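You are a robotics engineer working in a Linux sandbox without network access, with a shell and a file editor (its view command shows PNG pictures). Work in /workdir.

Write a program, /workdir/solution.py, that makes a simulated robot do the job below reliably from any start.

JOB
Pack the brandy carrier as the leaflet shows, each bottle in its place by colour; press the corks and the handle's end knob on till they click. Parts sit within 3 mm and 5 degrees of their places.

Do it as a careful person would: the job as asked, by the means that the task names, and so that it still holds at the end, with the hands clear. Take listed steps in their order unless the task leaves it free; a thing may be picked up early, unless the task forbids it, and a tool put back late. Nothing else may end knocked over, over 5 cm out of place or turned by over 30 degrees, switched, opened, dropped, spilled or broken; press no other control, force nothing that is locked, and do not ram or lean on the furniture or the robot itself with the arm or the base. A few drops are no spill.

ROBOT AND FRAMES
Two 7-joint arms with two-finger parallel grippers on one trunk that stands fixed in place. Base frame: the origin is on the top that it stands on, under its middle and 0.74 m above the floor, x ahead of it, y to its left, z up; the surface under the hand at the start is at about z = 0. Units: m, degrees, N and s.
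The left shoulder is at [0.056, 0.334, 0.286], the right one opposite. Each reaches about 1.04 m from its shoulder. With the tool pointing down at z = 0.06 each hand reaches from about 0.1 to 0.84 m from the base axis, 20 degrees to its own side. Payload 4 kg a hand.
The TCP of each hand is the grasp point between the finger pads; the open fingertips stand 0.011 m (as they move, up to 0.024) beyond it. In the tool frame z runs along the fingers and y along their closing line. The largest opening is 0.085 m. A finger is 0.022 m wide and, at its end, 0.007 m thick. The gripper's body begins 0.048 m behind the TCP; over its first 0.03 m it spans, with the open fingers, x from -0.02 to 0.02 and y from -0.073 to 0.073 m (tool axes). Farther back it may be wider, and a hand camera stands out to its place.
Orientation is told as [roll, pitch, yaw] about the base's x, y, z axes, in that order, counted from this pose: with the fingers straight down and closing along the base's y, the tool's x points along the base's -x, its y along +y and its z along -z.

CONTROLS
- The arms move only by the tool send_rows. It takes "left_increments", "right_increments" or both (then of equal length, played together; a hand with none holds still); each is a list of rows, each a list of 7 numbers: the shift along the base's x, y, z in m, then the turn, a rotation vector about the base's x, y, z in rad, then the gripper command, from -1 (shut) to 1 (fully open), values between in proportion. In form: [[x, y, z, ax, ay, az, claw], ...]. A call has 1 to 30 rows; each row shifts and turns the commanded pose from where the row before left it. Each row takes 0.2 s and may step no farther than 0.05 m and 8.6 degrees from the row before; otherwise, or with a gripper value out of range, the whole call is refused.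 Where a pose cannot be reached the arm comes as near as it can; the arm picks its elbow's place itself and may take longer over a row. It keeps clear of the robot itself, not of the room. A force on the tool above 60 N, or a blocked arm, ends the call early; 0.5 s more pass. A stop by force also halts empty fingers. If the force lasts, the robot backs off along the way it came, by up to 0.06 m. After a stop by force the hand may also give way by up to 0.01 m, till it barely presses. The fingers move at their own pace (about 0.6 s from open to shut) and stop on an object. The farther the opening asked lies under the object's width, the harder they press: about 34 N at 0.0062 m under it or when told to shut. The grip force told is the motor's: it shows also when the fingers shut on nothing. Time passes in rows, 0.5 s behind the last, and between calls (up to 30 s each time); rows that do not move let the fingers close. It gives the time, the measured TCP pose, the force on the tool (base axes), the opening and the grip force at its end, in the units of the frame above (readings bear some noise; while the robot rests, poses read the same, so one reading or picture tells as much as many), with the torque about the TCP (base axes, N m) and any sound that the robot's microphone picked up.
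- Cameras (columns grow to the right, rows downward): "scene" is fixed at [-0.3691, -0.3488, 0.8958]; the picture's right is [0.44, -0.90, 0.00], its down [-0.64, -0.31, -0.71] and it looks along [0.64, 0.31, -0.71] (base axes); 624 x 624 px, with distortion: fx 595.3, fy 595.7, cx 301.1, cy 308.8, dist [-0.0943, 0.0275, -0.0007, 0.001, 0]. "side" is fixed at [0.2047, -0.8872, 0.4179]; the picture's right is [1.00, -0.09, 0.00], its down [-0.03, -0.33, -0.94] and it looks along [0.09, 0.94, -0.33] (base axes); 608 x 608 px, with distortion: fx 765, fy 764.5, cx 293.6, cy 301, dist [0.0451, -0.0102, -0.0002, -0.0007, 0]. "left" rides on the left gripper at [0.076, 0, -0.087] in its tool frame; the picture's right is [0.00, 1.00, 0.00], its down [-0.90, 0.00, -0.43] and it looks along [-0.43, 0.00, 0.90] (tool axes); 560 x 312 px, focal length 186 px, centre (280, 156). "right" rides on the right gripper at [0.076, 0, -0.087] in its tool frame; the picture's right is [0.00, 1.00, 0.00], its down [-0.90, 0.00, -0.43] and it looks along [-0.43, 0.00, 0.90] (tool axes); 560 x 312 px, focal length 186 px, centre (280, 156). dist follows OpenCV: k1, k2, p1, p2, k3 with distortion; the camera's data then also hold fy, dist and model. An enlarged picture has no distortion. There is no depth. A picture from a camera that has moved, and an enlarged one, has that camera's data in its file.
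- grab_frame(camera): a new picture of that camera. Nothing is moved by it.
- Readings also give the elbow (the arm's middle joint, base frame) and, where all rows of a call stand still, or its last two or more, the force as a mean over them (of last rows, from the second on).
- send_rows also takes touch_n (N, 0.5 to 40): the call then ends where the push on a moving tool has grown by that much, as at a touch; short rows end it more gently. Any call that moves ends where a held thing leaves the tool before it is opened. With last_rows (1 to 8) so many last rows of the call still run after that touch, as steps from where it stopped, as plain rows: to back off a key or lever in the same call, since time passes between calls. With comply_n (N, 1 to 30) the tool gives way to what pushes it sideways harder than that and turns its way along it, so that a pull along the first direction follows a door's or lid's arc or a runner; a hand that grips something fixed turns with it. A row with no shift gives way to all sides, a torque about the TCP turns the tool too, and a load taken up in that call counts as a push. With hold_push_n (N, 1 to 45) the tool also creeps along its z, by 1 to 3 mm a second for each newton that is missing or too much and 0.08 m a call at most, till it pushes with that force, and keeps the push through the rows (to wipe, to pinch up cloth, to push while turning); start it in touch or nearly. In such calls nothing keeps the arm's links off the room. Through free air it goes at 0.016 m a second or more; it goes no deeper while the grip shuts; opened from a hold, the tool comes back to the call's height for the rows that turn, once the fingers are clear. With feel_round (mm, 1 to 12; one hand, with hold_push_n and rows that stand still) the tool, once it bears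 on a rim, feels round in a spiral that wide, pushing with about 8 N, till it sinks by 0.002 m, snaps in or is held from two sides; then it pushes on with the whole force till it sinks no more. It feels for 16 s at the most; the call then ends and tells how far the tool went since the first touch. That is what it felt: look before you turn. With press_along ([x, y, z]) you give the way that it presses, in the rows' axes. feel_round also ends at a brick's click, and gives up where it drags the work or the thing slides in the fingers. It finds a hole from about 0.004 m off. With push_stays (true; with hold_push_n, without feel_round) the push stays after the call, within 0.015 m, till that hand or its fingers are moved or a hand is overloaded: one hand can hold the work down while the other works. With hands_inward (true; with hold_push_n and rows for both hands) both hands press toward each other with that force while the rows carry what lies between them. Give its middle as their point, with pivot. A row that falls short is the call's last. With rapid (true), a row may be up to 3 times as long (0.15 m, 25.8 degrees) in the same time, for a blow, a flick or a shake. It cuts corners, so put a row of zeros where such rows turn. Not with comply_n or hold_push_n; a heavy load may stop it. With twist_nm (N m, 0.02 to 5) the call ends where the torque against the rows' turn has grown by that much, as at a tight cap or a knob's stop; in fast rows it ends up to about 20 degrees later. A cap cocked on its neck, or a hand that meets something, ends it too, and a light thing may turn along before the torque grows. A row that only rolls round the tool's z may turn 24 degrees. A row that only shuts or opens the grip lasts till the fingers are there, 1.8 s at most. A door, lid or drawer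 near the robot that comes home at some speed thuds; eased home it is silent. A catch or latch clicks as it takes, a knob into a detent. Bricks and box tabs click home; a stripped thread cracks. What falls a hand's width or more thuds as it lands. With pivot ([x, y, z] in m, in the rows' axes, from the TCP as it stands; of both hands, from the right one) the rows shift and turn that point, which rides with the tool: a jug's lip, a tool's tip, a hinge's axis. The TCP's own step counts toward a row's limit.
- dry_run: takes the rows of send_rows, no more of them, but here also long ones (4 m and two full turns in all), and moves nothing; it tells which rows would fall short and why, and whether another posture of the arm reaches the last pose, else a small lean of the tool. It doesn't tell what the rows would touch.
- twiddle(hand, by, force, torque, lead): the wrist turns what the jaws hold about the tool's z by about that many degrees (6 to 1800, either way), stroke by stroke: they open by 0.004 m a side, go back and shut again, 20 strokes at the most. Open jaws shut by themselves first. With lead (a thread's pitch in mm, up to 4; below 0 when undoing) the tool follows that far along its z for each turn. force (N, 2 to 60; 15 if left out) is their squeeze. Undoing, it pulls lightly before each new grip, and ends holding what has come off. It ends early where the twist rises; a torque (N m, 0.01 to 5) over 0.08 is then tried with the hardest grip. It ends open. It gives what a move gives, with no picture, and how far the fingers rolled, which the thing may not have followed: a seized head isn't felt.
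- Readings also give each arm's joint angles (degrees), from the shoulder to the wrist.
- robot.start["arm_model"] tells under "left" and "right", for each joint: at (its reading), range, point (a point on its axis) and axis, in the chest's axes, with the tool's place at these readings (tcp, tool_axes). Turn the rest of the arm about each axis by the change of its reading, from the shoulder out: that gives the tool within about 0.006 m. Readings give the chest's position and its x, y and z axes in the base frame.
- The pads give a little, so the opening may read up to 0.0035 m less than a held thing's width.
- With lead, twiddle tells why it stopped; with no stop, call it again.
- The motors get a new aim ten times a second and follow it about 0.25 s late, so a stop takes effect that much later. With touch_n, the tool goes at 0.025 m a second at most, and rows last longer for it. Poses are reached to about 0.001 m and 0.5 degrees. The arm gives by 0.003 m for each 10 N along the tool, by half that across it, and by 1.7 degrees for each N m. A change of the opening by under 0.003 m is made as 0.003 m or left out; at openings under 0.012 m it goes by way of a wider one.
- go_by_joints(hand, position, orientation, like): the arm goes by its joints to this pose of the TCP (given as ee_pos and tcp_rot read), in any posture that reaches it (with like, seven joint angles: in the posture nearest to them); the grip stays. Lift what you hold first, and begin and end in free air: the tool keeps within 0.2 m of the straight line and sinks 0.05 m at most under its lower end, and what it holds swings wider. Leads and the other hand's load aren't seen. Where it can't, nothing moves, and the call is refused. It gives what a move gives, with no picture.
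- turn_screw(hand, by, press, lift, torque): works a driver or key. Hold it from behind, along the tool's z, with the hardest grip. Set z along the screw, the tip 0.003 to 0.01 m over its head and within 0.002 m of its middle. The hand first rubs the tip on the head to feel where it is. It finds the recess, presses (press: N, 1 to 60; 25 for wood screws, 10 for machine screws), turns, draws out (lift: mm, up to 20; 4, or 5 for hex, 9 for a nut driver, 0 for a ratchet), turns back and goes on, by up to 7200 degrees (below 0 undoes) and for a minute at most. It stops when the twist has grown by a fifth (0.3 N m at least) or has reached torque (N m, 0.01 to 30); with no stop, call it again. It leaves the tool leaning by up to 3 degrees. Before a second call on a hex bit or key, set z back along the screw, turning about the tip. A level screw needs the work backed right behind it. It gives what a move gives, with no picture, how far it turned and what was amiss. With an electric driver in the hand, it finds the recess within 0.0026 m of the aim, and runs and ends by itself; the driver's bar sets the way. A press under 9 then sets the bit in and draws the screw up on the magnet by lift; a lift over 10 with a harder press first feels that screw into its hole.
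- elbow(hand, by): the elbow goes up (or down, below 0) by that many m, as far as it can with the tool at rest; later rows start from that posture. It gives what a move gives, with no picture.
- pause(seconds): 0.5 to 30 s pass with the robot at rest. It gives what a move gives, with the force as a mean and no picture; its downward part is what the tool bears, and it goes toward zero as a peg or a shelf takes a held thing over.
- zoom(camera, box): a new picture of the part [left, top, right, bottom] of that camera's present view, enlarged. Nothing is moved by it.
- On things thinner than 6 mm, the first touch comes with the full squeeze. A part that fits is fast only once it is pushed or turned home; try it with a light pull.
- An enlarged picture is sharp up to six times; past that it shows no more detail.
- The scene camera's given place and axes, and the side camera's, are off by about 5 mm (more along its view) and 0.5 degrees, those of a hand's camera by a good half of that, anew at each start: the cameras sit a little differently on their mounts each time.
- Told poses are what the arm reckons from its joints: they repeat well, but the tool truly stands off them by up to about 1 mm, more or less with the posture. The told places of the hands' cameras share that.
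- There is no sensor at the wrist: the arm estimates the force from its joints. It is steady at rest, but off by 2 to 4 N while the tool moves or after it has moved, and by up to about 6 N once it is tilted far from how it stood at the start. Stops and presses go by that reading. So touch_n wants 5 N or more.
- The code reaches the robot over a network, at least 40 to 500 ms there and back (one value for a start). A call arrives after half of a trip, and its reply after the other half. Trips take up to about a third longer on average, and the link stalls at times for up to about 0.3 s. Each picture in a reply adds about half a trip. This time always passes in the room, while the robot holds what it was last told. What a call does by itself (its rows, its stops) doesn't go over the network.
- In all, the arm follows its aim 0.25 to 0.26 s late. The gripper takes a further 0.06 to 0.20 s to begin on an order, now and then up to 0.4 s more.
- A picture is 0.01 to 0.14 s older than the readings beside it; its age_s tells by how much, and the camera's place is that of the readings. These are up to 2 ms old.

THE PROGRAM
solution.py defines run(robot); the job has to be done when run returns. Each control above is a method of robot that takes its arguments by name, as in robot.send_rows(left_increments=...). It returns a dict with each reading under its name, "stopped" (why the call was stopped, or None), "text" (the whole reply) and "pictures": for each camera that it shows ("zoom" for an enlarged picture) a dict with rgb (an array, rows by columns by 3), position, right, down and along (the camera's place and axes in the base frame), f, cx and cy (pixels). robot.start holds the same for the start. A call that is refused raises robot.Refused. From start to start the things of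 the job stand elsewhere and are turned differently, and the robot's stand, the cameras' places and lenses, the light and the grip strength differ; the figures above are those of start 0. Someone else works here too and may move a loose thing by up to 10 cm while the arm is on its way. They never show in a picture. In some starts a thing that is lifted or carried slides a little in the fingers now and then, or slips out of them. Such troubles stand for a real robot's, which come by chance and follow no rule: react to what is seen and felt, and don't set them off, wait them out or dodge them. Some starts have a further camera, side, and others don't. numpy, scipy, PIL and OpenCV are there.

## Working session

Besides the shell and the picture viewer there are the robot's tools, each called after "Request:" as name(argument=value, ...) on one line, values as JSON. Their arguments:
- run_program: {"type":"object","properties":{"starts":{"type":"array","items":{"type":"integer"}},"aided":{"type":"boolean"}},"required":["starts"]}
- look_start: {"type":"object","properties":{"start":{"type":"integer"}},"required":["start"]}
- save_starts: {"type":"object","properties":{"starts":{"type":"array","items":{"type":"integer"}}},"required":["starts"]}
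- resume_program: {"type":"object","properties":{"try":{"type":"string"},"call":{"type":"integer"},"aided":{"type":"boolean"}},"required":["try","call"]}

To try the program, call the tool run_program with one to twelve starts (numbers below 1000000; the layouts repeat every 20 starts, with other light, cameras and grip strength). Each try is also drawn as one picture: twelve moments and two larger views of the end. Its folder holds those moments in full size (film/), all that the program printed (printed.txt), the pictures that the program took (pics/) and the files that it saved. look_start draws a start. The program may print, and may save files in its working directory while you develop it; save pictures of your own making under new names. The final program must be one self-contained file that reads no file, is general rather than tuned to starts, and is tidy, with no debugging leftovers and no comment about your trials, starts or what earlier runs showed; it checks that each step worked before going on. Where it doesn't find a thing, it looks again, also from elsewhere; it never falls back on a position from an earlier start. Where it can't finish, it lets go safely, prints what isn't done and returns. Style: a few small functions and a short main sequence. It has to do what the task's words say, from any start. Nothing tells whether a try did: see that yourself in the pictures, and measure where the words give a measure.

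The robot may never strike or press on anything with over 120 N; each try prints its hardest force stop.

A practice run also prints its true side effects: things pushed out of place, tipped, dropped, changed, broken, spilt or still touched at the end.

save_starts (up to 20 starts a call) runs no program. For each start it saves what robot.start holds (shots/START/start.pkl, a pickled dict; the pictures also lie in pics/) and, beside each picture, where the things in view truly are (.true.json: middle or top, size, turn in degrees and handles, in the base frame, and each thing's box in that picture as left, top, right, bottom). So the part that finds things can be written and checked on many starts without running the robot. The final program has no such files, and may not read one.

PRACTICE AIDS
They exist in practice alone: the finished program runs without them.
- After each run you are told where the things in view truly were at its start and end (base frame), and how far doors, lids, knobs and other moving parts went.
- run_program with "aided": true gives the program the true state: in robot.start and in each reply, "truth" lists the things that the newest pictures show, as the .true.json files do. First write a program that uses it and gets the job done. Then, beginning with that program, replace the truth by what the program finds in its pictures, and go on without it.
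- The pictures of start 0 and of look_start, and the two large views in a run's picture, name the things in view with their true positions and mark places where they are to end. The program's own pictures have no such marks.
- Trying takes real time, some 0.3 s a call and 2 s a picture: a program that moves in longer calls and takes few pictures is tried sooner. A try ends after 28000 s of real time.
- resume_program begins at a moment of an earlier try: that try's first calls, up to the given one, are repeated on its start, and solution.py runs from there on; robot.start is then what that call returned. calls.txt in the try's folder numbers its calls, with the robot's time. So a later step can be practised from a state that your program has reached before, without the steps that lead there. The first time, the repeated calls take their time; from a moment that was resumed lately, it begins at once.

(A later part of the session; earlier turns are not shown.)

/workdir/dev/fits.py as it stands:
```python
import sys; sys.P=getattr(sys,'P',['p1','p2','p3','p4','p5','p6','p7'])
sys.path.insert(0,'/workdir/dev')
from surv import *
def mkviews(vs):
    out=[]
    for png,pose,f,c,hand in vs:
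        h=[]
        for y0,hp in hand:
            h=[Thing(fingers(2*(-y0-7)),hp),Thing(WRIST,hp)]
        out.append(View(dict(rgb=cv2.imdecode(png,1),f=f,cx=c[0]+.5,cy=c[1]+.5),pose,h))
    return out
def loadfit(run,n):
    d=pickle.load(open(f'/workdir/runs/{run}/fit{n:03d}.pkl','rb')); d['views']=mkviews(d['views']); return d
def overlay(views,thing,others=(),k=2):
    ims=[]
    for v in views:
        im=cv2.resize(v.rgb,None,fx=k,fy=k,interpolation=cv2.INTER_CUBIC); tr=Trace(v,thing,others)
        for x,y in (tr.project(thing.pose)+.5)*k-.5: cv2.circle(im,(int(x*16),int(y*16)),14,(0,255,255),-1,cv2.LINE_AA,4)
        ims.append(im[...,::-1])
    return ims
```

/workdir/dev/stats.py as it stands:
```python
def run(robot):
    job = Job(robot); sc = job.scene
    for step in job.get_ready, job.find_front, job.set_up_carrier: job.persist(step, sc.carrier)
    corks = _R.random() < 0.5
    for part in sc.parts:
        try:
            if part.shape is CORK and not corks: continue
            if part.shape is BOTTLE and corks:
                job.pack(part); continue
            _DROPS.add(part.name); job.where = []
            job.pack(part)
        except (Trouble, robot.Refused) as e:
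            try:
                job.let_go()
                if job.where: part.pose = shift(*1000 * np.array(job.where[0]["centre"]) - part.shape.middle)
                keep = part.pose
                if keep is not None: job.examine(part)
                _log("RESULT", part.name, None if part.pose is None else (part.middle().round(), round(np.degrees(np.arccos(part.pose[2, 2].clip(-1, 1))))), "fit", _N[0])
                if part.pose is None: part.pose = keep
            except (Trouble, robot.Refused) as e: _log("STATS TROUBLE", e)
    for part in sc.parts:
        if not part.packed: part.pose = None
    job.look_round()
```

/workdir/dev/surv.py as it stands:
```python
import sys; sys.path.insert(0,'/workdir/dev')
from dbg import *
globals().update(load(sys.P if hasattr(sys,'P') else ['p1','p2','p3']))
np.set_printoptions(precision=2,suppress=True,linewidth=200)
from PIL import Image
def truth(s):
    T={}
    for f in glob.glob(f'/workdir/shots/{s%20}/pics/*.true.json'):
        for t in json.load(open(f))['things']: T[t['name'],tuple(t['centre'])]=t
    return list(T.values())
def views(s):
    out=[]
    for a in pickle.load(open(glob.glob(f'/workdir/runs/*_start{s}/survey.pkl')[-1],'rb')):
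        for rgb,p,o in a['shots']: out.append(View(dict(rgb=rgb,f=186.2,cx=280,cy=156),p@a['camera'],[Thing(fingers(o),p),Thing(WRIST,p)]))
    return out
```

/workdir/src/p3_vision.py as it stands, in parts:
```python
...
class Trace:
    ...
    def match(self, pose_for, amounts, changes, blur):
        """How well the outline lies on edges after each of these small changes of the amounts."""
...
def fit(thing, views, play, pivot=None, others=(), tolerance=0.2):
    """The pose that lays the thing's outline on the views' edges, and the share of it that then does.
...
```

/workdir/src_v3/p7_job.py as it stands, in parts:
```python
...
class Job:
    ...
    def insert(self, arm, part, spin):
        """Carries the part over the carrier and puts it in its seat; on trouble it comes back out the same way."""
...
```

Request:
run_program(starts=[200,201,202,203,205,206,209,211,213,214,217,218], aided=true)

```text
start 200: the program ran to its end; ended at 1107 s after 450 calls; force stops 0; side effects: none; picture: runs/015_start200/film.png
truly, at the start (base frame, m): bottle carrier middle [0.213, 0.096, 0.085], turned -72.0 degrees; divider card middle [0.32, -0.075, 0.029], turned 0.0 degrees; divider card middle [0.32, -0.125, 0.029], turned 0.0 degrees; plum brandy bottle middle [0.33, 0.452, 0.059], turned -128.0 degrees; quince brandy bottle middle [0.243, 0.439, 0.059], turned 46.0 degrees; sage brandy bottle middle [0.101, 0.204, 0.059], turned 18.0 degrees; cherry liqueur bottle middle [0.347, 0.353, 0.059], turned -63.0 degrees; walnut liqueur bottle middle [0.393, 0.147, 0.059], turned -49.0 degrees; fig brandy bottle middle [0.183, 0.306, 0.059], turned -41.0 degrees; handle rod middle [0.401, -0.2, 0.026], turned 0.0 degrees; cork middle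 [0.062, 0.08, 0.013], turned 35.0 degrees; cork middle [0.272, -0.03, 0.013], turned -87.0 degrees; cork middle [0.377, -0.368, 0.013], turned 68.0 degrees; cork middle [0.396, 0.058, 0.013], turned -163.0 degrees; cork middle [0.257, -0.235, 0.013], turned -28.0 degrees; cork middle [0.066, -0.065, 0.013], turned 93.0 degrees
truly, at the end (base frame, m): bottle carrier middle [0.541, -0.141, 0.085], turned -90.0 degrees; divider card middle [0.32, -0.072, 0.043], turned 0.0 degrees; divider card middle [0.32, -0.102, 0.02], turned 0.0 degrees; plum brandy bottle middle [0.519, -0.096, 0.067], turned 127.0 degrees; quince brandy bottle middle [0.52, -0.141, 0.067], turned -105.0 degrees; sage brandy bottle middle [0.519, -0.186, 0.067], turned 154.0 degrees; cherry liqueur bottle middle [0.563, -0.096, 0.067], turned 147.0 degrees; walnut liqueur bottle middle [0.563, -0.141, 0.067], turned -64.0 degrees; fig brandy bottle middle [0.564, -0.187, 0.067], turned 93.0 degrees; handle rod middle [0.487, -0.27, 0.009], turned 9.0 degrees; cork middle [0.27, 0.069, 0.011], turned -11.0 degrees; cork middle [0.405, 0.033, 0.013], turned -111.0 degrees; cork middle [0.413, -0.328, 0.013], turned -155.0 degrees; cork middle [0.381, 0.111, 0.012], turned -156.0 degrees; cork middle [0.313, -0.174, 0.013], turned -134.0 degrees; cork middle [0.053, -0.267, 0.012], turned 66.0 degrees

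start 201: the program ran to its end; ended at 624 s after 287 calls; force stops 0; side effects: carrier walnut was dropped, not set down; carrier cherry was dropped, not set down; carrier plum was dropped, not set down; carrier quince was dropped, not set down; carrier fig was dropped, not set down; picture: runs/015_start201/film.png
truly, at the start (base frame, m): bottle carrier middle [0.262, 0.061, 0.085], turned 1.0 degrees; divider card middle [0.42, -0.125, 0.029], turned 0.0 degrees; divider card middle [0.42, -0.175, 0.029], turned 0.0 degrees; plum brandy bottle middle [0.497, 0.393, 0.059], turned -100.0 degrees; quince brandy bottle middle [0.34, 0.437, 0.059], turned 61.0 degrees; sage brandy bottle middle [0.3, 0.277, 0.059], turned 66.0 degrees; cherry liqueur bottle middle [0.446, 0.201, 0.059], turned -24.0 degrees; walnut liqueur bottle middle [0.439, 0.121, 0.059], turned 165.0 degrees; fig brandy bottle middle [0.386, 0.289, 0.059], turned 158.0 degrees; handle rod middle [0.501, -0.25, 0.026], turned 0.0 degrees; cork middle [0.415, 0.064, 0.013], turned -16.0 degrees; cork middle [0.286, 0.185, 0.013], turned -36.0 degrees; cork middle [0.381, -0.269, 0.013], turned -155.0 degrees; cork middle [0.368, -0.022, 0.013], turned 112.0 degrees; cork middle [0.091, -0.117, 0.013], turned -156.0 degrees; cork middle [0.327, -0.38, 0.013], turned -126.0 degrees
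truly, at the end (base frame, m): bottle carrier middle [0.281, 0.059, 0.085], turned -90.0 degrees; divider card middle [0.419, -0.125, 0.029], turned 0.0 degrees; divider card middle [0.364, 0.052, 0.043], turned 162.0 degrees; plum brandy bottle middle [0.476, 0.443, 0.02], turned -166.0 degrees; quince brandy bottle middle [0.331, 0.349, 0.02], turned 21.0 degrees; sage brandy bottle middle [0.298, 0.274, 0.059], turned 61.0 degrees; cherry liqueur bottle middle [0.54, 0.207, 0.02], turned -85.0 degrees; walnut liqueur bottle middle [0.262, 0.083, 0.076], turned -16.0 degrees; fig brandy bottle middle [0.375, 0.266, 0.02], turned 168.0 degrees; handle rod middle [0.49, -0.255, 0.026], turned -166.0 degrees; cork middle [0.399, 0.079, 0.011], turned -63.0 degrees; cork middle [0.286, 0.185, 0.013], turned -36.0 degrees; cork middle [0.381, -0.269, 0.013], turned -155.0 degrees; cork middle [0.368, -0.022, 0.013], turned 112.0 degrees; cork middle [0.091, -0.117, 0.013], turned -156.0 degrees; cork middle [0.327, -0.38, 0.013], turned -126.0 degrees

start 202: the program ran to its end; ended at 1078 s after 469 calls; force stops 0; side effects: none; picture: runs/015_start202/film.png
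truly, at the start (base frame, m): bottle carrier middle [0.379, 0.031, 0.085], turned -92.0 degrees; divider card middle [0.42, -0.125, 0.029], turned 0.0 degrees; divider card middle [0.42, -0.175, 0.029], turned 0.0 degrees; plum brandy bottle middle [0.431, 0.362, 0.059], turned 115.0 degrees; quince brandy bottle middle [0.288, 0.35, 0.059], turned 172.0 degrees; sage brandy bottle middle [0.305, 0.203, 0.059], turned 36.0 degrees; cherry liqueur bottle middle [0.34, 0.285, 0.059], turned -75.0 degrees; walnut liqueur bottle middle [0.444, 0.195, 0.059], turned 112.0 degrees; fig brandy bottle middle [0.173, 0.273, 0.059], turned -71.0 degrees; handle rod middle [0.501, -0.25, 0.026], turned 0.0 degrees; cork middle [0.638, -0.167, 0.013], turned -155.0 degrees; cork middle [0.134, -0.212, 0.013], turned 26.0 degrees; cork middle [0.499, -0.021, 0.013], turned -110.0 degrees; cork middle [0.192, -0.218, 0.013], turned -26.0 degrees; cork middle [0.331, -0.277, 0.013], turned -113.0 degrees; cork middle [0.221, 0.093, 0.013], turned 17.0 degrees
truly, at the end (base frame, m): bottle carrier middle [0.341, 0.04, 0.085], turned -90.0 degrees; divider card middle [0.415, -0.082, 0.011], turned 0.0 degrees; divider card middle [0.421, -0.204, 0.014], turned 0.0 degrees; plum brandy bottle middle [0.318, 0.084, 0.067], turned 14.0 degrees; quince brandy bottle middle [0.319, 0.039, 0.067], turned 127.0 degrees; sage brandy bottle middle [0.319, -0.004, 0.067], turned -162.0 degrees; cherry liqueur bottle middle [0.363, 0.085, 0.067], turned -120.0 degrees; walnut liqueur bottle middle [0.363, 0.039, 0.067], turned 98.0 degrees; fig brandy bottle middle [0.363, -0.005, 0.067], turned 20.0 degrees; handle rod middle [0.5, -0.259, 0.026], turned 0.0 degrees; cork middle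 [0.613, -0.071, 0.013], turned -80.0 degrees; cork middle [0.144, -0.279, 0.013], turned -42.0 degrees; cork middle [0.488, -0.055, 0.013], turned -157.0 degrees; cork middle [0.279, -0.141, 0.029], turned -66.0 degrees; cork middle [0.361, -0.08, 0.01], turned 52.0 degrees; cork middle [0.221, 0.093, 0.013], turned 17.0 degrees
Trouble: the carrier is not where it was

start 203: the program ran to its end; ended at 604 s after 288 calls; force stops 0; side effects: carrier plum was dropped, not set down; carrier fig was dropped, not set down; carrier cherry was dropped, not set down; carrier walnut was dropped, not set down; carrier quince was dropped, not set down; picture: runs/015_start203/film.png
truly, at the start (base frame, m): bottle carrier middle [0.329, 0.155, 0.085], turned -155.0 degrees; divider card middle [0.42, -0.025, 0.029], turned 0.0 degrees; divider card middle [0.42, -0.075, 0.029], turned 0.0 degrees; plum brandy bottle middle [0.323, 0.603, 0.059], turned -24.0 degrees; quince brandy bottle middle [0.137, 0.416, 0.059], turned -145.0 degrees; sage brandy bottle middle [0.244, 0.335, 0.059], turned 12.0 degrees; cherry liqueur bottle middle [0.414, 0.466, 0.059], turned -15.0 degrees; walnut liqueur bottle middle [0.434, 0.272, 0.059], turned -11.0 degrees; fig brandy bottle middle [0.426, 0.372, 0.059], turned -36.0 degrees; handle rod middle [0.501, -0.15, 0.026], turned 0.0 degrees; cork middle [0.302, -0.216, 0.013], turned 44.0 degrees; cork middle [0.346, -0.143, 0.013], turned -164.0 degrees; cork middle [0.493, 0.094, 0.013], turned -153.0 degrees; cork middle [0.408, -0.211, 0.013], turned 120.0 degrees; cork middle [0.143, 0.04, 0.013], turned 135.0 degrees; cork middle [0.12, -0.151, 0.013], turned 126.0 degrees
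truly, at the end (base frame, m): bottle carrier middle [0.339, 0.158, 0.085], turned -90.0 degrees; divider card middle [0.419, -0.025, 0.029], turned 0.0 degrees; divider card middle [0.443, 0.025, 0.009], turned 171.0 degrees; plum brandy bottle middle [0.361, 0.444, 0.059], turned -92.0 degrees; quince brandy bottle middle [0.146, 0.298, 0.02], turned 22.0 degrees; sage brandy bottle middle [0.31, 0.296, 0.02], turned 51.0 degrees; cherry liqueur bottle middle [0.476, 0.412, 0.02], turned -86.0 degrees; walnut liqueur bottle middle [0.486, 0.106, 0.02], turned -78.0 degrees; fig brandy bottle middle [0.396, 0.293, 0.02], turned -11.0 degrees; handle rod middle [0.516, -0.157, 0.02], turned -160.0 degrees; cork middle [0.302, -0.216, 0.013], turned 44.0 degrees; cork middle [0.346, -0.143, 0.013], turned -164.0 degrees; cork middle [0.507, 0.053, 0.013], turned 156.0 degrees; cork middle [0.408, -0.211, 0.013], turned 120.0 degrees; cork middle [0.143, 0.04, 0.013], turned 135.0 degrees; cork middle [0.12, -0.151, 0.013], turned 126.0 degrees

start 205: the program ran to its end; ended at 1077 s after 445 calls; force stops 0; side effects: none; picture: runs/015_start205/film.png
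truly, at the start (base frame, m): bottle carrier middle [0.212, 0.055, 0.085], turned 78.0 degrees; divider card middle [0.37, -0.175, 0.029], turned 0.0 degrees; divider card middle [0.37, -0.225, 0.029], turned 0.0 degrees; plum brandy bottle middle [0.351, 0.329, 0.059], turned 10.0 degrees; quince brandy bottle middle [0.24, 0.388, 0.059], turned -64.0 degrees; sage brandy bottle middle [0.096, 0.07, 0.059], turned 3.0 degrees; cherry liqueur bottle middle [0.392, 0.215, 0.059], turned -3.0 degrees; walnut liqueur bottle middle [0.425, 0.151, 0.059], turned 114.0 degrees; fig brandy bottle middle [0.255, 0.216, 0.059], turned -129.0 degrees; handle rod middle [0.451, -0.3, 0.026], turned 0.0 degrees; cork middle [0.329, -0.313, 0.013], turned 126.0 degrees; cork middle [0.336, 0.07, 0.013], turned -23.0 degrees; cork middle [0.078, -0.148, 0.013], turned 88.0 degrees; cork middle [0.419, 0.049, 0.013], turned 103.0 degrees; cork middle [0.08, -0.035, 0.013], turned 105.0 degrees; cork middle [0.345, -0.034, 0.013], turned 122.0 degrees
truly, at the end (base frame, m): bottle carrier middle [0.52, 0.0, 0.085], turned -90.0 degrees; divider card middle [0.368, -0.198, 0.023], turned 0.0 degrees; divider card middle [0.368, -0.201, 0.02], turned 0.0 degrees; plum brandy bottle middle [0.498, 0.045, 0.067], turned -125.0 degrees; quince brandy bottle middle [0.497, 0.001, 0.067], turned -34.0 degrees; sage brandy bottle middle [0.497, -0.045, 0.067], turned 97.0 degrees; cherry liqueur bottle middle [0.542, 0.045, 0.067], turned -48.0 degrees; walnut liqueur bottle middle [0.542, -0.001, 0.067], turned 133.0 degrees; fig brandy bottle middle [0.543, -0.046, 0.067], turned -40.0 degrees; handle rod middle [0.467, -0.304, 0.02], turned 16.0 degrees; cork middle [0.419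, -0.325, 0.011], turned 95.0 degrees; cork middle [0.393, 0.115, 0.013], turned -171.0 degrees; cork middle [0.113, -0.167, 0.013], turned 113.0 degrees; cork middle [0.423, 0.059, 0.011], turned 145.0 degrees; cork middle [0.119, -0.215, 0.011], turned 105.0 degrees; cork middle [0.344, -0.025, 0.013], turned 146.0 degrees

start 206: the program ran to its end; ended at 781 s after 300 calls; force stops 0; side effects: carrier sage was dropped, not set down; carrier cherry was dropped, not set down; carrier quince was dropped, not set down; carrier plum was dropped, not set down; carrier fig was dropped, not set down; carrier walnut was dropped, not set down; picture: runs/015_start206/film.png
truly, at the start (base frame, m): bottle carrier middle [0.191, 0.042, 0.085], turned 101.0 degrees; divider card middle [0.32, -0.175, 0.029], turned 0.0 degrees; divider card middle [0.32, -0.225, 0.029], turned 0.0 degrees; plum brandy bottle middle [0.332, 0.346, 0.059], turned -142.0 degrees; quince brandy bottle middle [0.127, 0.26, 0.059], turned -109.0 degrees; sage brandy bottle middle [0.184, 0.171, 0.059], turned 155.0 degrees; cherry liqueur bottle middle [0.341, 0.205, 0.059], turned -100.0 degrees; walnut liqueur bottle middle [0.343, -0.018, 0.059], turned -87.0 degrees; fig brandy bottle middle [0.257, 0.246, 0.059], turned -72.0 degrees; handle rod middle [0.401, -0.3, 0.026], turned 0.0 degrees; cork middle [0.124, -0.188, 0.013], turned -23.0 degrees; cork middle [0.055, -0.064, 0.013], turned -163.0 degrees; cork middle [0.093, 0.123, 0.013], turned -48.0 degrees; cork middle [0.447, -0.069, 0.013], turned 156.0 degrees; cork middle [0.288, 0.073, 0.013], turned -180.0 degrees; cork middle [0.307, -0.315, 0.013], turned 159.0 degrees
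truly, at the end (base frame, m): bottle carrier middle [0.534, -0.141, 0.085], turned -90.0 degrees; divider card middle [0.319, -0.175, 0.029], turned 0.0 degrees; divider card middle [0.322, -0.202, 0.02], turned 0.0 degrees; plum brandy bottle middle [0.227, 0.334, 0.02], turned -169.0 degrees; quince brandy bottle middle [0.24, 0.153, 0.02], turned -166.0 degrees; sage brandy bottle middle [0.355, 0.078, 0.059], turned 164.0 degrees; cherry liqueur bottle middle [0.463, 0.086, 0.02], turned -139.0 degrees; walnut liqueur bottle middle [0.712, -0.224, 0.02], turned -35.0 degrees; fig brandy bottle middle [0.397, 0.152, 0.059], turned -83.0 degrees; handle rod middle [0.552, -0.322, 0.009], turned 5.0 degrees; cork middle [0.124, -0.188, 0.013], turned -23.0 degrees; cork middle [0.055, -0.064, 0.013], turned -163.0 degrees; cork middle [0.093, 0.123, 0.013], turned -48.0 degrees; cork middle [0.447, -0.069, 0.013], turned 156.0 degrees; cork middle [0.288, 0.073, 0.013], turned -180.0 degrees; cork middle [0.307, -0.315, 0.013], turned 159.0 degrees

start 209: the program ran to its end; ended at 1027 s after 437 calls; force stops 0; side effects: none; picture: runs/015_start209/film.png
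truly, at the start (base frame, m): bottle carrier middle [0.363, -0.068, 0.085], turned -145.0 degrees; divider card middle [0.42, -0.275, 0.029], turned 0.0 degrees; divider card middle [0.42, -0.325, 0.029], turned 0.0 degrees; plum brandy bottle middle [0.416, 0.283, 0.059], turned -47.0 degrees; quince brandy bottle middle [0.138, 0.22, 0.059], turned 121.0 degrees; sage brandy bottle middle [0.297, 0.11, 0.059], turned -9.0 degrees; cherry liqueur bottle middle [0.467, 0.136, 0.059], turned 9.0 degrees; walnut liqueur bottle middle [0.426, 0.061, 0.059], turned -88.0 degrees; fig brandy bottle middle [0.124, 0.004, 0.059], turned 126.0 degrees; handle rod middle [0.501, -0.4, 0.026], turned 0.0 degrees; cork middle [0.566, -0.254, 0.013], turned -138.0 degrees; cork middle [0.213, -0.104, 0.013], turned -14.0 degrees; cork middle [0.558, -0.327, 0.013], turned 96.0 degrees; cork middle [0.283, -0.203, 0.013], turned 96.0 degrees; cork middle [0.563, -0.044, 0.013], turned -13.0 degrees; cork middle [0.197, -0.316, 0.013], turned 159.0 degrees
truly, at the end (base frame, m): bottle carrier middle [0.399, -0.08, 0.085], turned -90.0 degrees; divider card middle [0.425, -0.225, 0.002], turned -7.0 degrees; divider card middle [0.538, -0.168, 0.002], turned -179.0 degrees; plum brandy bottle middle [0.377, -0.035, 0.067], turned -151.0 degrees; quince brandy bottle middle [0.376, -0.08, 0.067], turned 166.0 degrees; sage brandy bottle middle [0.377, -0.124, 0.067], turned 127.0 degrees; cherry liqueur bottle middle [0.509, 0.201, 0.02], turned -32.0 degrees; walnut liqueur bottle middle [0.422, -0.079, 0.067], turned -84.0 degrees; fig brandy bottle middle [0.422, -0.124, 0.067], turned 112.0 degrees; handle rod middle [0.436, -0.307, 0.024], turned 179.0 degrees;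 cork middle [0.472, -0.109, 0.013], turned 34.0 degrees; cork middle [0.225, 0.008, 0.013], turned 7.0 degrees; cork middle [0.599, -0.264, 0.013], turned 170.0 degrees; cork middle [0.282, -0.026, 0.013], turned -123.0 degrees; cork middle [0.564, 0.032, 0.011], turned 147.0 degrees; cork middle [0.291, -0.279, 0.031], turned -136.0 degrees

start 211: the program ran to its end; ended at 635 s after 292 calls; force stops 0; side effects: carrier fig was dropped, not set down; carrier sage was dropped, not set down; carrier quince was dropped, not set down; carrier cherry was dropped, not set down; picture: runs/015_start211/film.png
truly, at the start (base frame, m): bottle carrier middle [0.362, 0.057, 0.085], turned -94.0 degrees; divider card middle [0.42, -0.125, 0.029], turned 0.0 degrees; divider card middle [0.42, -0.175, 0.029], turned 0.0 degrees; plum brandy bottle middle [0.467, 0.342, 0.059], turned 101.0 degrees; quince brandy bottle middle [0.328, 0.498, 0.059], turned 23.0 degrees; sage brandy bottle middle [0.329, 0.249, 0.059], turned -152.0 degrees; cherry liqueur bottle middle [0.368, 0.334, 0.059], turned -56.0 degrees; walnut liqueur bottle middle [0.433, 0.262, 0.059], turned -170.0 degrees; fig brandy bottle middle [0.198, 0.275, 0.059], turned 94.0 degrees; handle rod middle [0.501, -0.25, 0.026], turned 0.0 degrees; cork middle [0.207, 0.088, 0.013], turned 119.0 degrees; cork middle [0.454, -0.018, 0.013], turned -134.0 degrees; cork middle [0.335, -0.273, 0.013], turned -44.0 degrees; cork middle [0.485, 0.114, 0.013], turned -72.0 degrees; cork middle [0.537, -0.019, 0.013], turned 87.0 degrees; cork middle [0.152, -0.216, 0.013], turned 75.0 degrees
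truly, at the end (base frame, m): bottle carrier middle [0.343, 0.08, 0.085], turned -90.0 degrees; divider card middle [0.393, -0.019, 0.002], turned 9.0 degrees; divider card middle [0.421, -0.175, 0.029], turned 0.0 degrees; plum brandy bottle middle [0.47, 0.342, 0.059], turned 107.0 degrees; quince brandy bottle middle [0.295, 0.483, 0.02], turned 61.0 degrees; sage brandy bottle middle [0.341, 0.269, 0.02], turned 166.0 degrees; cherry liqueur bottle middle [0.386, 0.232, 0.059], turned -72.0 degrees; walnut liqueur bottle middle [0.43, 0.262, 0.059], turned -159.0 degrees; fig brandy bottle middle [0.332, 0.187, 0.02], turned 73.0 degrees; handle rod middle [0.35, -0.101, 0.009], turned -156.0 degrees; cork middle [0.207, 0.088, 0.013], turned 119.0 degrees; cork middle [0.454, -0.018, 0.013], turned -134.0 degrees; cork middle [0.335, -0.273, 0.013], turned -44.0 degrees; cork middle [0.481, 0.128, 0.011], turned -125.0 degrees; cork middle [0.537, -0.019, 0.013], turned 87.0 degrees; cork middle [0.152, -0.216, 0.013], turned 75.0 degrees

start 213: the program ran to its end; ended at 828 s after 325 calls; force stops 0; side effects: carrier sage was dropped, not set down; carrier fig was dropped, not set down; carrier walnut was dropped, not set down; carrier quince was dropped, not set down; picture: runs/015_start213/film.png
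truly, at the start (base frame, m): bottle carrier middle [0.405, -0.129, 0.085], turned 15.0 degrees; divider card middle [0.42, -0.275, 0.029], turned 0.0 degrees; divider card middle [0.42, -0.325, 0.029], turned 0.0 degrees; plum brandy bottle middle [0.478, 0.231, 0.059], turned -141.0 degrees; quince brandy bottle middle [0.21, 0.283, 0.059], turned -151.0 degrees; sage brandy bottle middle [0.177, -0.068, 0.059], turned -148.0 degrees; cherry liqueur bottle middle [0.367, 0.107, 0.059], turned -80.0 degrees; walnut liqueur bottle middle [0.469, 0.006, 0.059], turned 71.0 degrees; fig brandy bottle middle [0.226, 0.074, 0.059], turned -23.0 degrees; handle rod middle [0.501, -0.4, 0.026], turned 0.0 degrees; cork middle [0.276, -0.107, 0.013], turned -9.0 degrees; cork middle [0.619, -0.256, 0.013], turned 82.0 degrees; cork middle [0.377, -0.225, 0.013], turned 97.0 degrees; cork middle [0.249, -0.175, 0.013], turned -179.0 degrees; cork middle [0.431, -0.4, 0.013], turned 121.0 degrees; cork middle [0.239, -0.389, 0.013], turned -18.0 degrees
truly, at the end (base frame, m): bottle carrier middle [0.379, -0.097, 0.085], turned -90.0 degrees; divider card middle [0.433, -0.199, 0.002], turned 16.0 degrees; divider card middle [0.421, -0.327, 0.029], turned 0.0 degrees; plum brandy bottle middle [0.478, 0.231, 0.059], turned -141.0 degrees; quince brandy bottle middle [0.211, 0.281, 0.059], turned -153.0 degrees; sage brandy bottle middle [0.196, 0.015, 0.02], turned 168.0 degrees; cherry liqueur bottle middle [0.455, 0.063, 0.02], turned -118.0 degrees; walnut liqueur bottle middle [0.4, -0.069, 0.068], turned 81.0 degrees; fig brandy bottle middle [0.345, -0.033, 0.117], turned -18.0 degrees; handle rod middle [0.426, -0.268, 0.039], turned 58.0 degrees; cork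 middle [0.276, -0.107, 0.013], turned -9.0 degrees; cork middle [0.619, -0.256, 0.013], turned 82.0 degrees; cork middle [0.377, -0.225, 0.013], turned 97.0 degrees; cork middle [0.249, -0.175, 0.013], turned -179.0 degrees; cork middle [0.431, -0.4, 0.013], turned 121.0 degrees; cork middle [0.239, -0.389, 0.013], turned -18.0 degrees
Trouble: the carrier is not where it was

start 214: the program ran to its end; ended at 651 s after 297 calls; force stops 0; side effects: carrier quince was dropped, not set down; carrier sage was dropped, not set down; carrier walnut was dropped, not set down; carrier cherry was dropped, not set down; picture: runs/015_start214/film.png
truly, at the start (base frame, m): bottle carrier middle [0.272, 0.096, 0.085], turned 170.0 degrees; divider card middle [0.42, -0.075, 0.029], turned 0.0 degrees; divider card middle [0.42, -0.125, 0.029], turned 0.0 degrees; plum brandy bottle middle [0.431, 0.408, 0.059], turned -94.0 degrees; quince brandy bottle middle [0.227, 0.49, 0.059], turned 169.0 degrees; sage brandy bottle middle [0.231, 0.275, 0.059], turned -49.0 degrees; cherry liqueur bottle middle [0.474, 0.265, 0.059], turned 75.0 degrees; walnut liqueur bottle middle [0.4, 0.301, 0.059], turned -178.0 degrees; fig brandy bottle middle [0.308, 0.361, 0.059], turned -95.0 degrees; handle rod middle [0.501, -0.2, 0.026], turned 0.0 degrees; cork middle [0.187, -0.104, 0.013], turned 51.0 degrees; cork middle [0.354, -0.217, 0.013], turned -131.0 degrees; cork middle [0.424, -0.256, 0.013], turned 136.0 degrees; cork middle [0.659, -0.08, 0.013], turned -1.0 degrees; cork middle [0.446, 0.144, 0.013], turned 104.0 degrees; cork middle [0.4, -0.038, 0.013], turned 28.0 degrees
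truly, at the end (base frame, m): bottle carrier middle [0.315, 0.119, 0.085], turned -89.0 degrees; divider card middle [0.42, -0.073, 0.029], turned 0.0 degrees; divider card middle [0.409, 0.026, 0.002], turned 10.0 degrees; plum brandy bottle middle [0.498, 0.417, 0.02], turned -81.0 degrees; quince brandy bottle middle [0.305, 0.72, 0.02], turned -86.0 degrees; sage brandy bottle middle [0.236, 0.132, 0.059], turned 20.0 degrees; cherry liqueur bottle middle [0.416, 0.101, 0.02], turned -8.0 degrees; walnut liqueur bottle middle [0.39, 0.233, 0.059], turned 165.0 degrees; fig brandy bottle middle [0.387, 0.377, 0.02], turned -53.0 degrees; handle rod middle [0.387, -0.113, 0.044], turned -63.0 degrees; cork middle [0.187, -0.104, 0.013], turned 51.0 degrees; cork middle [0.354, -0.217, 0.013], turned -131.0 degrees; cork middle [0.424, -0.256, 0.013], turned 136.0 degrees; cork middle [0.659, -0.08, 0.013], turned -1.0 degrees; cork middle [0.412, 0.2, 0.012], turned 134.0 degrees; cork middle [0.4, -0.038, 0.013], turned 28.0 degrees

start 217: the program ran to its end; ended at 785 s after 299 calls; force stops 0; side effects: carrier fig was dropped, not set down; carrier sage was dropped, not set down; carrier quince was dropped, not set down; carrier cherry was dropped, not set down; carrier plum was dropped, not set down; carrier walnut was dropped, not set down; picture: runs/015_start217/film.png
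truly, at the start (base frame, m): bottle carrier middle [0.228, -0.021, 0.085], turned 145.0 degrees; divider card middle [0.42, -0.225, 0.029], turned 0.0 degrees; divider card middle [0.42, -0.275, 0.029], turned 0.0 degrees; plum brandy bottle middle [0.313, 0.276, 0.059], turned -15.0 degrees; quince brandy bottle middle [0.111, 0.2, 0.059], turned 176.0 degrees; sage brandy bottle middle [0.415, 0.129, 0.059], turned 50.0 degrees; cherry liqueur bottle middle [0.391, 0.253, 0.059], turned 49.0 degrees; walnut liqueur bottle middle [0.39, -0.008, 0.059], turned 95.0 degrees; fig brandy bottle middle [0.281, 0.138, 0.059], turned 97.0 degrees; handle rod middle [0.501, -0.35, 0.026], turned 0.0 degrees; cork middle [0.256, -0.355, 0.013], turned -21.0 degrees; cork middle [0.453, -0.06, 0.013], turned -135.0 degrees; cork middle [0.399, -0.311, 0.013], turned 65.0 degrees; cork middle [0.205, -0.362, 0.013], turned 50.0 degrees; cork middle [0.575, -0.307, 0.013], turned 100.0 degrees; cork middle [0.351, -0.37, 0.013], turned 44.0 degrees
truly, at the end (base frame, m): bottle carrier middle [0.279, 0.002, 0.085], turned -89.0 degrees; divider card middle [0.42, -0.243, 0.043], turned -36.0 degrees; divider card middle [0.365, -0.085, 0.002], turned 26.0 degrees; plum brandy bottle middle [0.313, 0.276, 0.059], turned -15.0 degrees; quince brandy bottle middle [0.139, 0.13, 0.059], turned -138.0 degrees; sage brandy bottle middle [0.302, -0.021, 0.067], turned 25.0 degrees; cherry liqueur bottle middle [0.396, 0.26, 0.059], turned 48.0 degrees; walnut liqueur bottle middle [0.369, 0.195, 0.02], turned 12.0 degrees; fig brandy bottle middle [0.201, 0.195, 0.02], turned 56.0 degrees; handle rod middle [0.49, -0.358, 0.031], turned -179.0 degrees; cork middle [0.256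, -0.355, 0.013], turned -21.0 degrees; cork middle [0.453, -0.06, 0.013], turned -135.0 degrees; cork middle [0.399, -0.311, 0.013], turned 65.0 degrees; cork middle [0.205, -0.362, 0.013], turned 50.0 degrees; cork middle [0.575, -0.307, 0.013], turned 100.0 degrees; cork middle [0.351, -0.37, 0.013], turned 44.0 degrees

start 218: the program ran to its end; ended at 683 s after 294 calls; force stops 0; side effects: none; picture: runs/015_start218/film.png
truly, at the start (base frame, m): bottle carrier middle [0.367, -0.09, 0.085], turned 4.0 degrees; divider card middle [0.42, -0.225, 0.029], turned 0.0 degrees; divider card middle [0.42, -0.275, 0.029], turned 0.0 degrees; plum brandy bottle middle [0.471, 0.297, 0.059], turned -128.0 degrees; quince brandy bottle middle [0.368, 0.284, 0.059], turned 65.0 degrees; sage brandy bottle middle [0.161, 0.003, 0.059], turned 156.0 degrees; cherry liqueur bottle middle [0.292, 0.102, 0.059], turned 112.0 degrees; walnut liqueur bottle middle [0.355, 0.019, 0.059], turned 12.0 degrees; fig brandy bottle middle [0.251, 0.217, 0.059], turned -75.0 degrees; handle rod middle [0.501, -0.35, 0.026], turned 0.0 degrees; cork middle [0.28, -0.373, 0.013], turned 134.0 degrees; cork middle [0.376, 0.082, 0.013], turned 97.0 degrees; cork middle [0.169, -0.208, 0.013], turned -135.0 degrees; cork middle [0.594, -0.126, 0.013], turned -92.0 degrees; cork middle [0.118, -0.231, 0.013], turned -90.0 degrees; cork middle [0.259, -0.037, 0.013], turned 176.0 degrees
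truly, at the end (base frame, m): bottle carrier middle [0.486, 0.019, 0.085], turned -94.0 degrees; divider card middle [0.476, -0.08, 0.002], turned -2.0 degrees; divider card middle [0.418, -0.275, 0.029], turned 0.0 degrees; plum brandy bottle middle [0.45, 0.132, 0.02], turned 60.0 degrees; quince brandy bottle middle [0.46, 0.183, 0.02], turned 49.0 degrees; sage brandy bottle middle [0.159, 0.005, 0.059], turned 150.0 degrees; cherry liqueur bottle middle [0.373, 0.075, 0.02], turned 84.0 degrees; walnut liqueur bottle middle [0.358, 0.019, 0.059], turned 18.0 degrees; fig brandy bottle middle [0.253, 0.218, 0.059], turned -75.0 degrees; handle rod middle [0.443, -0.337, 0.019], turned -53.0 degrees; cork middle [0.28, -0.373, 0.013], turned 134.0 degrees; cork middle [0.274, -0.15, 0.012], turned 83.0 degrees; cork middle [0.169, -0.208, 0.013], turned -135.0 degrees; cork middle [0.594, -0.126, 0.013], turned -92.0 degrees; cork middle [0.118, -0.231, 0.013], turned -90.0 degrees; cork middle [0.259, -0.037, 0.013], turned 176.0 degrees
```

```bash
cd /workdir; cat > dev/outc.py <<'E'
import re,glob,sys,ast
rows=[]
for f in sorted(glob.glob(f'/workdir/runs/{sys.argv[1]}_*/log.txt')):
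    run=f.split('/')[-2][-3:]; cur=None
    for l in open(f):
        if l.startswith('DROPPED'):
            m=re.match(r"DROPPED (.*) at \[(.*?)\].*from \[(.*?)\]",l); cur=dict(run=run,name=m[1],at=[round(float(x)) for x in m[2].split()],frm=[round(float(x)) for x in m[3].split()],truth=[],res='',rec=''); rows.append(cur)
        elif l.startswith('TRUTH') and cur: cur['truth']=ast.literal_eval(l[l.index('['):])
        elif 'recognise' in l and cur and not cur['rec']: cur['rec']=re.search(r"fit(\d+).*?\[\((.*?\])\)",l).group(1,2)
for kind in sys.argv[2:]:
    print('==',kind)
    for r in rows:
        if r['name'].split()[-1]==kind:
            t=r['truth'][:1]
            print(r['run'],r['at'],'|',*[f"{[round(1000*c) for c in x['centre']]} t{x['tilt']} y{x['yaw']:.0f}" for x in t],'|',*r['rec'])
E
python3 dev/outc.py 015 card rod knob | sed 's/, /,/g; s/\.0//g'
```

```text
== card
200 [344,-126,180] | [320,-102,20] t90 y0 | 11 0.28,1,-43,[321,-112,-1]
200 [344,-70,211] | [320,-72,43] t0 y0 | 13 0.97,1,91,[320,-73,18]
201 [323,64,241] | [364,52,43] t90 y-105 | 11 0.26,1,27,[373,55,21]
201 [396,-124,164] | [419,-125,29] t0 y0 | 13 1,2,103,[419,-126,5]
202 [443,-175,180] | [421,-204,14] t121 y0 | 13 0.4,0,-56,[427,-211,-10]
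202 [436,-109,240] | [414,-83,11] t112 y0 | 15 0.22,3,177,[421,-83,-21]
203 [392,134,240] | [454,48,10] t90 y155 | 11 09,3,-17,[456,40,-21]
203 [444,-25,179] | [419,-25,29] t0 y0 | 13 0.91,3,139,[420,-27,5]
205 [346,-226,181] | [368,-201,20] t90 y0 | 11 0.26,2,9,[372,-199,-7]
205 [394,-170,181] | | 13 0.37,1,-178,[374,-165,-5]
206 [344,-225,180] | [322,-202,20] t90 y0 | 11 0.29,2,-119,[324,-214,-5]
206 [344,-175,180] | [319,-175,29] t0 y0 | 13 0.9,1,103,[319,-176,5]
209 [444,-125,239] | [538,-168,2] t90 y-179 | 11 0.25,4,-176,[548,-169,-22]
209 [445,-276,209] | [427,-243,13] t118 y0 | 13 0.41,2,43,[433,-234,-14]
211 [442,-176,210] | [421,-175,29] t0 y0 | 11 0.93,1,134,[422,-176,5]
211 [400,-2,240] | [393,-19,2] t90 y9 | 13 0.21,2,51,[403,-9,-25]
213 [444,-325,180] | [421,-324,29] t5 y0 | 13 0.89,0,41,[421,-322,4]
213 [428,-190,241] | [433,-199,2] t90 y16 | 15 0.23,2,-49,[437,-211,-22]
214 [405,34,239] | [409,26,2] t90 y10 | 11 0.24,2,137,[403,35,-20]
214 [444,-75,180] | [420,-75,29] t0 y0 | 13 0.94,2,106,[421,-76,6]
217 [385,-85,238] | [365,-85,2] t90 y26 | 11 0.21,1,-32,[375,-86,-27]
217 [399,-231,238] | [420,-243,43] t0 y-36 | 13 0.36,2,175,[425,-237,22]
218 [443,-276,180] | [418,-275,29] t0 y0 | 11 0.89,1,-1,[417,-275,5]
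218 [494,-83,240] | [476,-79,2] t90 y0 | 13 0.22,2,28,[475,-71,-34]
== rod
200 [497,-367,211] | [487,-270,9] t92 y9 | 99 0.87,92,92,[489,-361,11]
201 [500,-340,212] | [490,-255,26] t92 y-166 | 27 0.39,92,102,[507,-351,12]
202 [500,-341,212] | [500,-259,26] t90 y0 | 101 0.39,92,91,[496,-352,12]
203 [500,-243,210] | [516,-157,20] t84 y-160 | 27 0.55,92,104,[534,-245,12]
205 [451,-394,177] | [467,-304,20] t84 y16 | 99 0.47,92,107,[489,-392,12]
206 [540,-409,209] | [552,-322,9] t92 y5 | 27 0.84,92,97,[563,-412,12]
209 [425,-378,210] | [436,-307,24] t90 y179 | 89 0.55,92,89,[429,-404,12]
211 [342,-187,210] | [350,-101,9] t92 y-156 | 28 0.76,92,94,[358,-191,12]
213 [407,-395,209] | [426,-268,39] t110 y58 | 28 0.38,92,-142,[506,-221,12]
214 [363,-164,212] | [387,-113,44] t67 y-63 | 27 0.36,92,85,[382,-201,11]
217 [469,-404,209] | [490,-358,31] t90 y-179 | 27 0.4,92,-90,[485,-275,12]
218 [500,-445,177] | [443,-337,19] t84 y-53 | 27 0.45,92,63,[399,-416,12]
== knob
200 [542,-30,216] | | 101 0.59,180,-1,[537,-75,22]
201 [404,41,214] | | 29 0.46,90,-85,[289,139,11]
202 [498,-84,182] | | 103 0.32,90,-66,[483,-71,11]
203 [502,16,215] | | 29 0.29,90,-14,[503,29,11]
205 [495,-26,215] | | 101 0.75,90,-91,[519,88,11]
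206 [542,-30,214] | | 29 0.37,90,176,[536,-74,11]
209 [400,35,215] | | 91 0.86,90,-125,[397,3,11]
211 [497,-82,180] | | 30 0.43,90,93,[493,-93,11]
213 [468,-139,216] | | 30 0.38,89,91,[502,-245,19]
214 [478,20,214] | | 29 0.46,93,91,[502,-43,19]
217 [364,30,214] | | 29 0.71,90,-115,[274,83,11]
218 [510,-120,216] | | 29 0.42,90,89,[491,-193,12]
```

```bash
cd /workdir; python3 dev/outc.py 015 bottle cork | sed 's/, /,/g; s/\.0//g'
```

```text
== bottle
201 [446,203,306] | [540,207,20] t90 y-85 | 15 0.87,90,5,[481,202,20]
201 [304,60,307] | [262,83,76] t94 y-16 | 17 0.25,90,89,[258,37,20]
201 [355,180,308] | [371,267,20] t90 y168 | 19 0.81,90,78,[359,209,20]
201 [483,334,308] | [476,443,20] t90 y-166 | 21 0.84,90,104,[490,386,19]
201 [372,276,308] | [324,346,20] t90 y14 | 23 0.73,90,104,[338,289,20]
201 [302,278,277] | [298,274,59] t0 y61 | 25 0.69,0,20,[298,274,-1]
203 [412,368,308] | [476,412,20] t90 y-86 | 15 0.84,90,4,[418,408,19]
203 [390,194,306] | [479,261,20] t90 y88 | 17 0.8,90,-2,[420,262,19]
203 [423,263,307] | [400,292,20] t90 y-11 | 19 0.81,90,79,[389,233,19]
203 [366,437,307] | [361,444,59] t0 y-92 | 21 0.73,0,0,[362,444,-0]
203 [177,422,307] | [146,298,20] t90 y22 | 23 0.75,90,-68,[124,352,19]
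206 [528,0,307] | [463,86,20] t90 y-139 | 15 0.86,90,132,[503,42,19]
206 [563,-139,306] | [711,-224,20] t90 y-35 | 17 0.8,90,55,[678,-273,20]
206 [413,133,308] | [397,152,59] t0 y-83 | 19 0.76,0,0,[397,153,-1]
206 [437,264,307] | [227,334,20] t90 y-169 | 21 0.88,90,101,[238,276,19]
206 [258,206,308] | [240,153,20] t90 y-166 | 23 0.79,90,-76,[226,211,20]
206 [374,59,306] | [355,78,59] t0 y164 | 25 0.75,0,163,[355,78,-1]
211 [384,213,307] | [385,232,59] t0 y-76 | 15 0.61,0,-48,[381,234,-2]
211 [431,263,245] | [430,262,59] t0 y-159 | 17 0.69,1,-4,[426,261,0]
211 [256,174,308] | [332,184,20] t90 y-109 | 19 0.65,90,-19,[273,203,19]
211 [467,340,245] | [470,342,59] t0 y107 | 21 0.73,1,-7,[467,342,-1]
211 [368,432,305] | [295,483,20] t90 y61 | 24 0.77,90,152,[345,454,21]
211 [320,189,306] | [341,269,20] t90 y166 | 26 0.86,90,76,[323,211,19]
213 [367,107,306] | [453,60,20] t90 y-118 | 17 0.89,90,-28,[402,88,20]
213 [402,-100,306] | [400,-69,68] t31 y81 | 19 0.34,90,163,[442,-76,20]
213 [352,-46,306] | [345,-33,117] t0 y-18 | 21 0.69,0,131,[345,-34,57]
213 [219,279,295] | [211,281,59] t0 y-153 | 24 0.77,0,-169,[211,281,-0]
213 [178,-66,308] | [196,15,20] t90 y168 | 26 0.87,90,78,[185,-43,19]
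214 [419,211,306] | [416,101,20] t90 y-8 | 15 0.9,90,-98,[426,160,20]
214 [389,222,305] | [390,233,59] t0 y165 | 17 0.71,0,-109,[391,234,-1]
214 [311,360,246] | [337,446,20] t90 y131 | 19 0.88,90,41,[293,407,20]
214 [228,493,277] | [307,697,20] t90 y-86 | 23 0.41,90,7,[248,710,20]
214 [246,129,307] | [236,132,59] t0 y20 | 25 0.68,0,-176,[238,132,-1]
217 [391,252,275] | [392,253,59] t0 y46 | 15 0.77,0,127,[391,252,-1]
217 [302,0,305] | [369,195,20] t90 y12 | 17 0.84,90,-78,[356,251,19]
217 [281,137,274] | [201,195,20] t90 y56 | 19 0.66,90,146,[250,161,19]
217 [317,263,306] | [313,276,59] t0 y-15 | 21 0.75,0,63,[313,275,-1]
217 [147,120,306] | [139,130,59] t0 y-138 | 23 0.74,0,138,[138,129,-2]
217 [274,-32,306] | [302,-21,67] t0 y25 | 25 0.72,0,105,[302,-22,9]
218 [292,101,276] | [373,75,20] t90 y84 | 15 0.84,90,-6,[315,81,19]
218 [356,20,246] | [358,19,59] t0 y18 | 17 0.62,0,-115,[358,18,0]
218 [255,215,246] | [253,218,59] t0 y-75 | 19 0.78,0,-160,[253,217,-1]
218 [473,290,306] | [450,132,20] t90 y60 | 21 0.64,90,-30,[399,161,19]
218 [417,210,306] | [460,183,20] t90 y49 | 23 0.83,90,-41,[416,221,20]
218 [160,1,276] | [159,5,59] t0 y150 | 25 0.76,0,0,[159,4,-0]
== cork
200 [289,81,222] | [270,69,11] t65 y-11 | 87 0.77,64,-77,[267,82,5]
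200 [414,46,222] | [381,111,12] t90 y-156 | 89 0.78,90,114,[386,99,13]
200 [380,-368,161] | [413,-328,13] t180 y-155 | 91 0.94,2,2,[412,-328,-12]
200 [272,-29,191] | [405,33,13] t180 y-111 | 93 0.7,180,0,[405,34,27]
200 [403,-161,224] | [413,-328,13] t180 y-155 | 95 0.95,2,3,[412,-328,-12]
200 [126,-137,224] | [413,-328,13] t180 y-155 | 97 0.92,2,-2,[411,-328,-13]
202 [423,38,223] | [492,-57,13] t93 y-165 | 89 0.57,90,104,[494,-71,12]
202 [482,-12,222] | [613,-71,13] t180 y-80 | 91 0.92,2,54,[612,-71,-12]
202 [380,-132,222] | [613,-71,13] t180 y-80 | 93 0.68,180,1,[612,-71,26]
202 [265,-121,222] | [279,-141,29] t65 y-66 | 95 0.45,90,110,[287,-160,12]
202 [137,-212,223] | [144,-279,13] t180 y-42 | 97 0.8,180,1,[143,-279,27]
205 [473,60,222] | [393,115,13] t180 y-171 | 87 0.88,2,-25,[393,116,-12]
205 [426,51,222] | [393,115,13] t180 y-171 | 89 0.84,2,-49,[393,116,-12]
205 [458,-213,222] | [419,-325,11] t65 y95 | 91 0.8,64,-69,[414,-313,5]
205 [395,-4,224] | [393,115,13] t180 y-171 | 93 0.66,180,-1,[393,116,26]
205 [80,-148,192] | [115,-165,13] t180 y114 | 95 0.78,180,-1,[115,-165,27]
205 [190,-94,223] | [423,59,11] t65 y145 | 97 0.77,64,37,[414,51,5]
209 [427,-243,168] | [465,-206,12] t90 y-4 | 77 0.61,90,86,[464,-220,12]
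209 [559,-326,192] | [599,-264,13] t180 y170 | 79 0.96,1,-4,[599,-264,-12]
209 [454,-108,222] | [599,-264,13] t180 y170 | 81 0.96,1,11,[599,-264,-12]
209 [297,-185,224] | [599,-264,13] t180 y170 | 83 0.95,1,5,[599,-264,-12]
209 [313,-258,222] | [599,-264,13] t180 y170 | 85 0.95,1,11,[599,-264,-13]
209 [293,-130,223] | [225,8,13] t180 y7 | 87 0.72,180,1,[225,9,26]
```

```bash
cd /workdir; cat > tmp/m1.py <<'E'
import sys; sys.path.insert(0,'/workdir/dev')
from fits import *
L=[a.split(':') for a in sys.argv[2:]]; ims=[]
for r,n in L:
    d=loadfit('015_start'+r,int(n)); im=d['views'][0].rgb[...,::-1].copy(); cv2.putText(im,f'{r}:{n}',(5,25),0,.9,(0,0,255),2); ims.append(cv2.resize(im,(400,223),interpolation=cv2.INTER_AREA))
while len(ims)%4: ims.append(ims[0]*0)
cv2.imwrite(sys.argv[1],np.vstack([np.hstack(ims[i:i+4]) for i in range(0,len(ims),4)]))
E
python3 tmp/m1.py tmp/a.png 200:11 201:11 202:13 202:15 203:11 205:13 209:13 217:13 201:27 203:27 213:28 214:27 218:27 200:101 202:103 211:30 213:30 214:29 218:29 201:17
```

```text
(no output)
```

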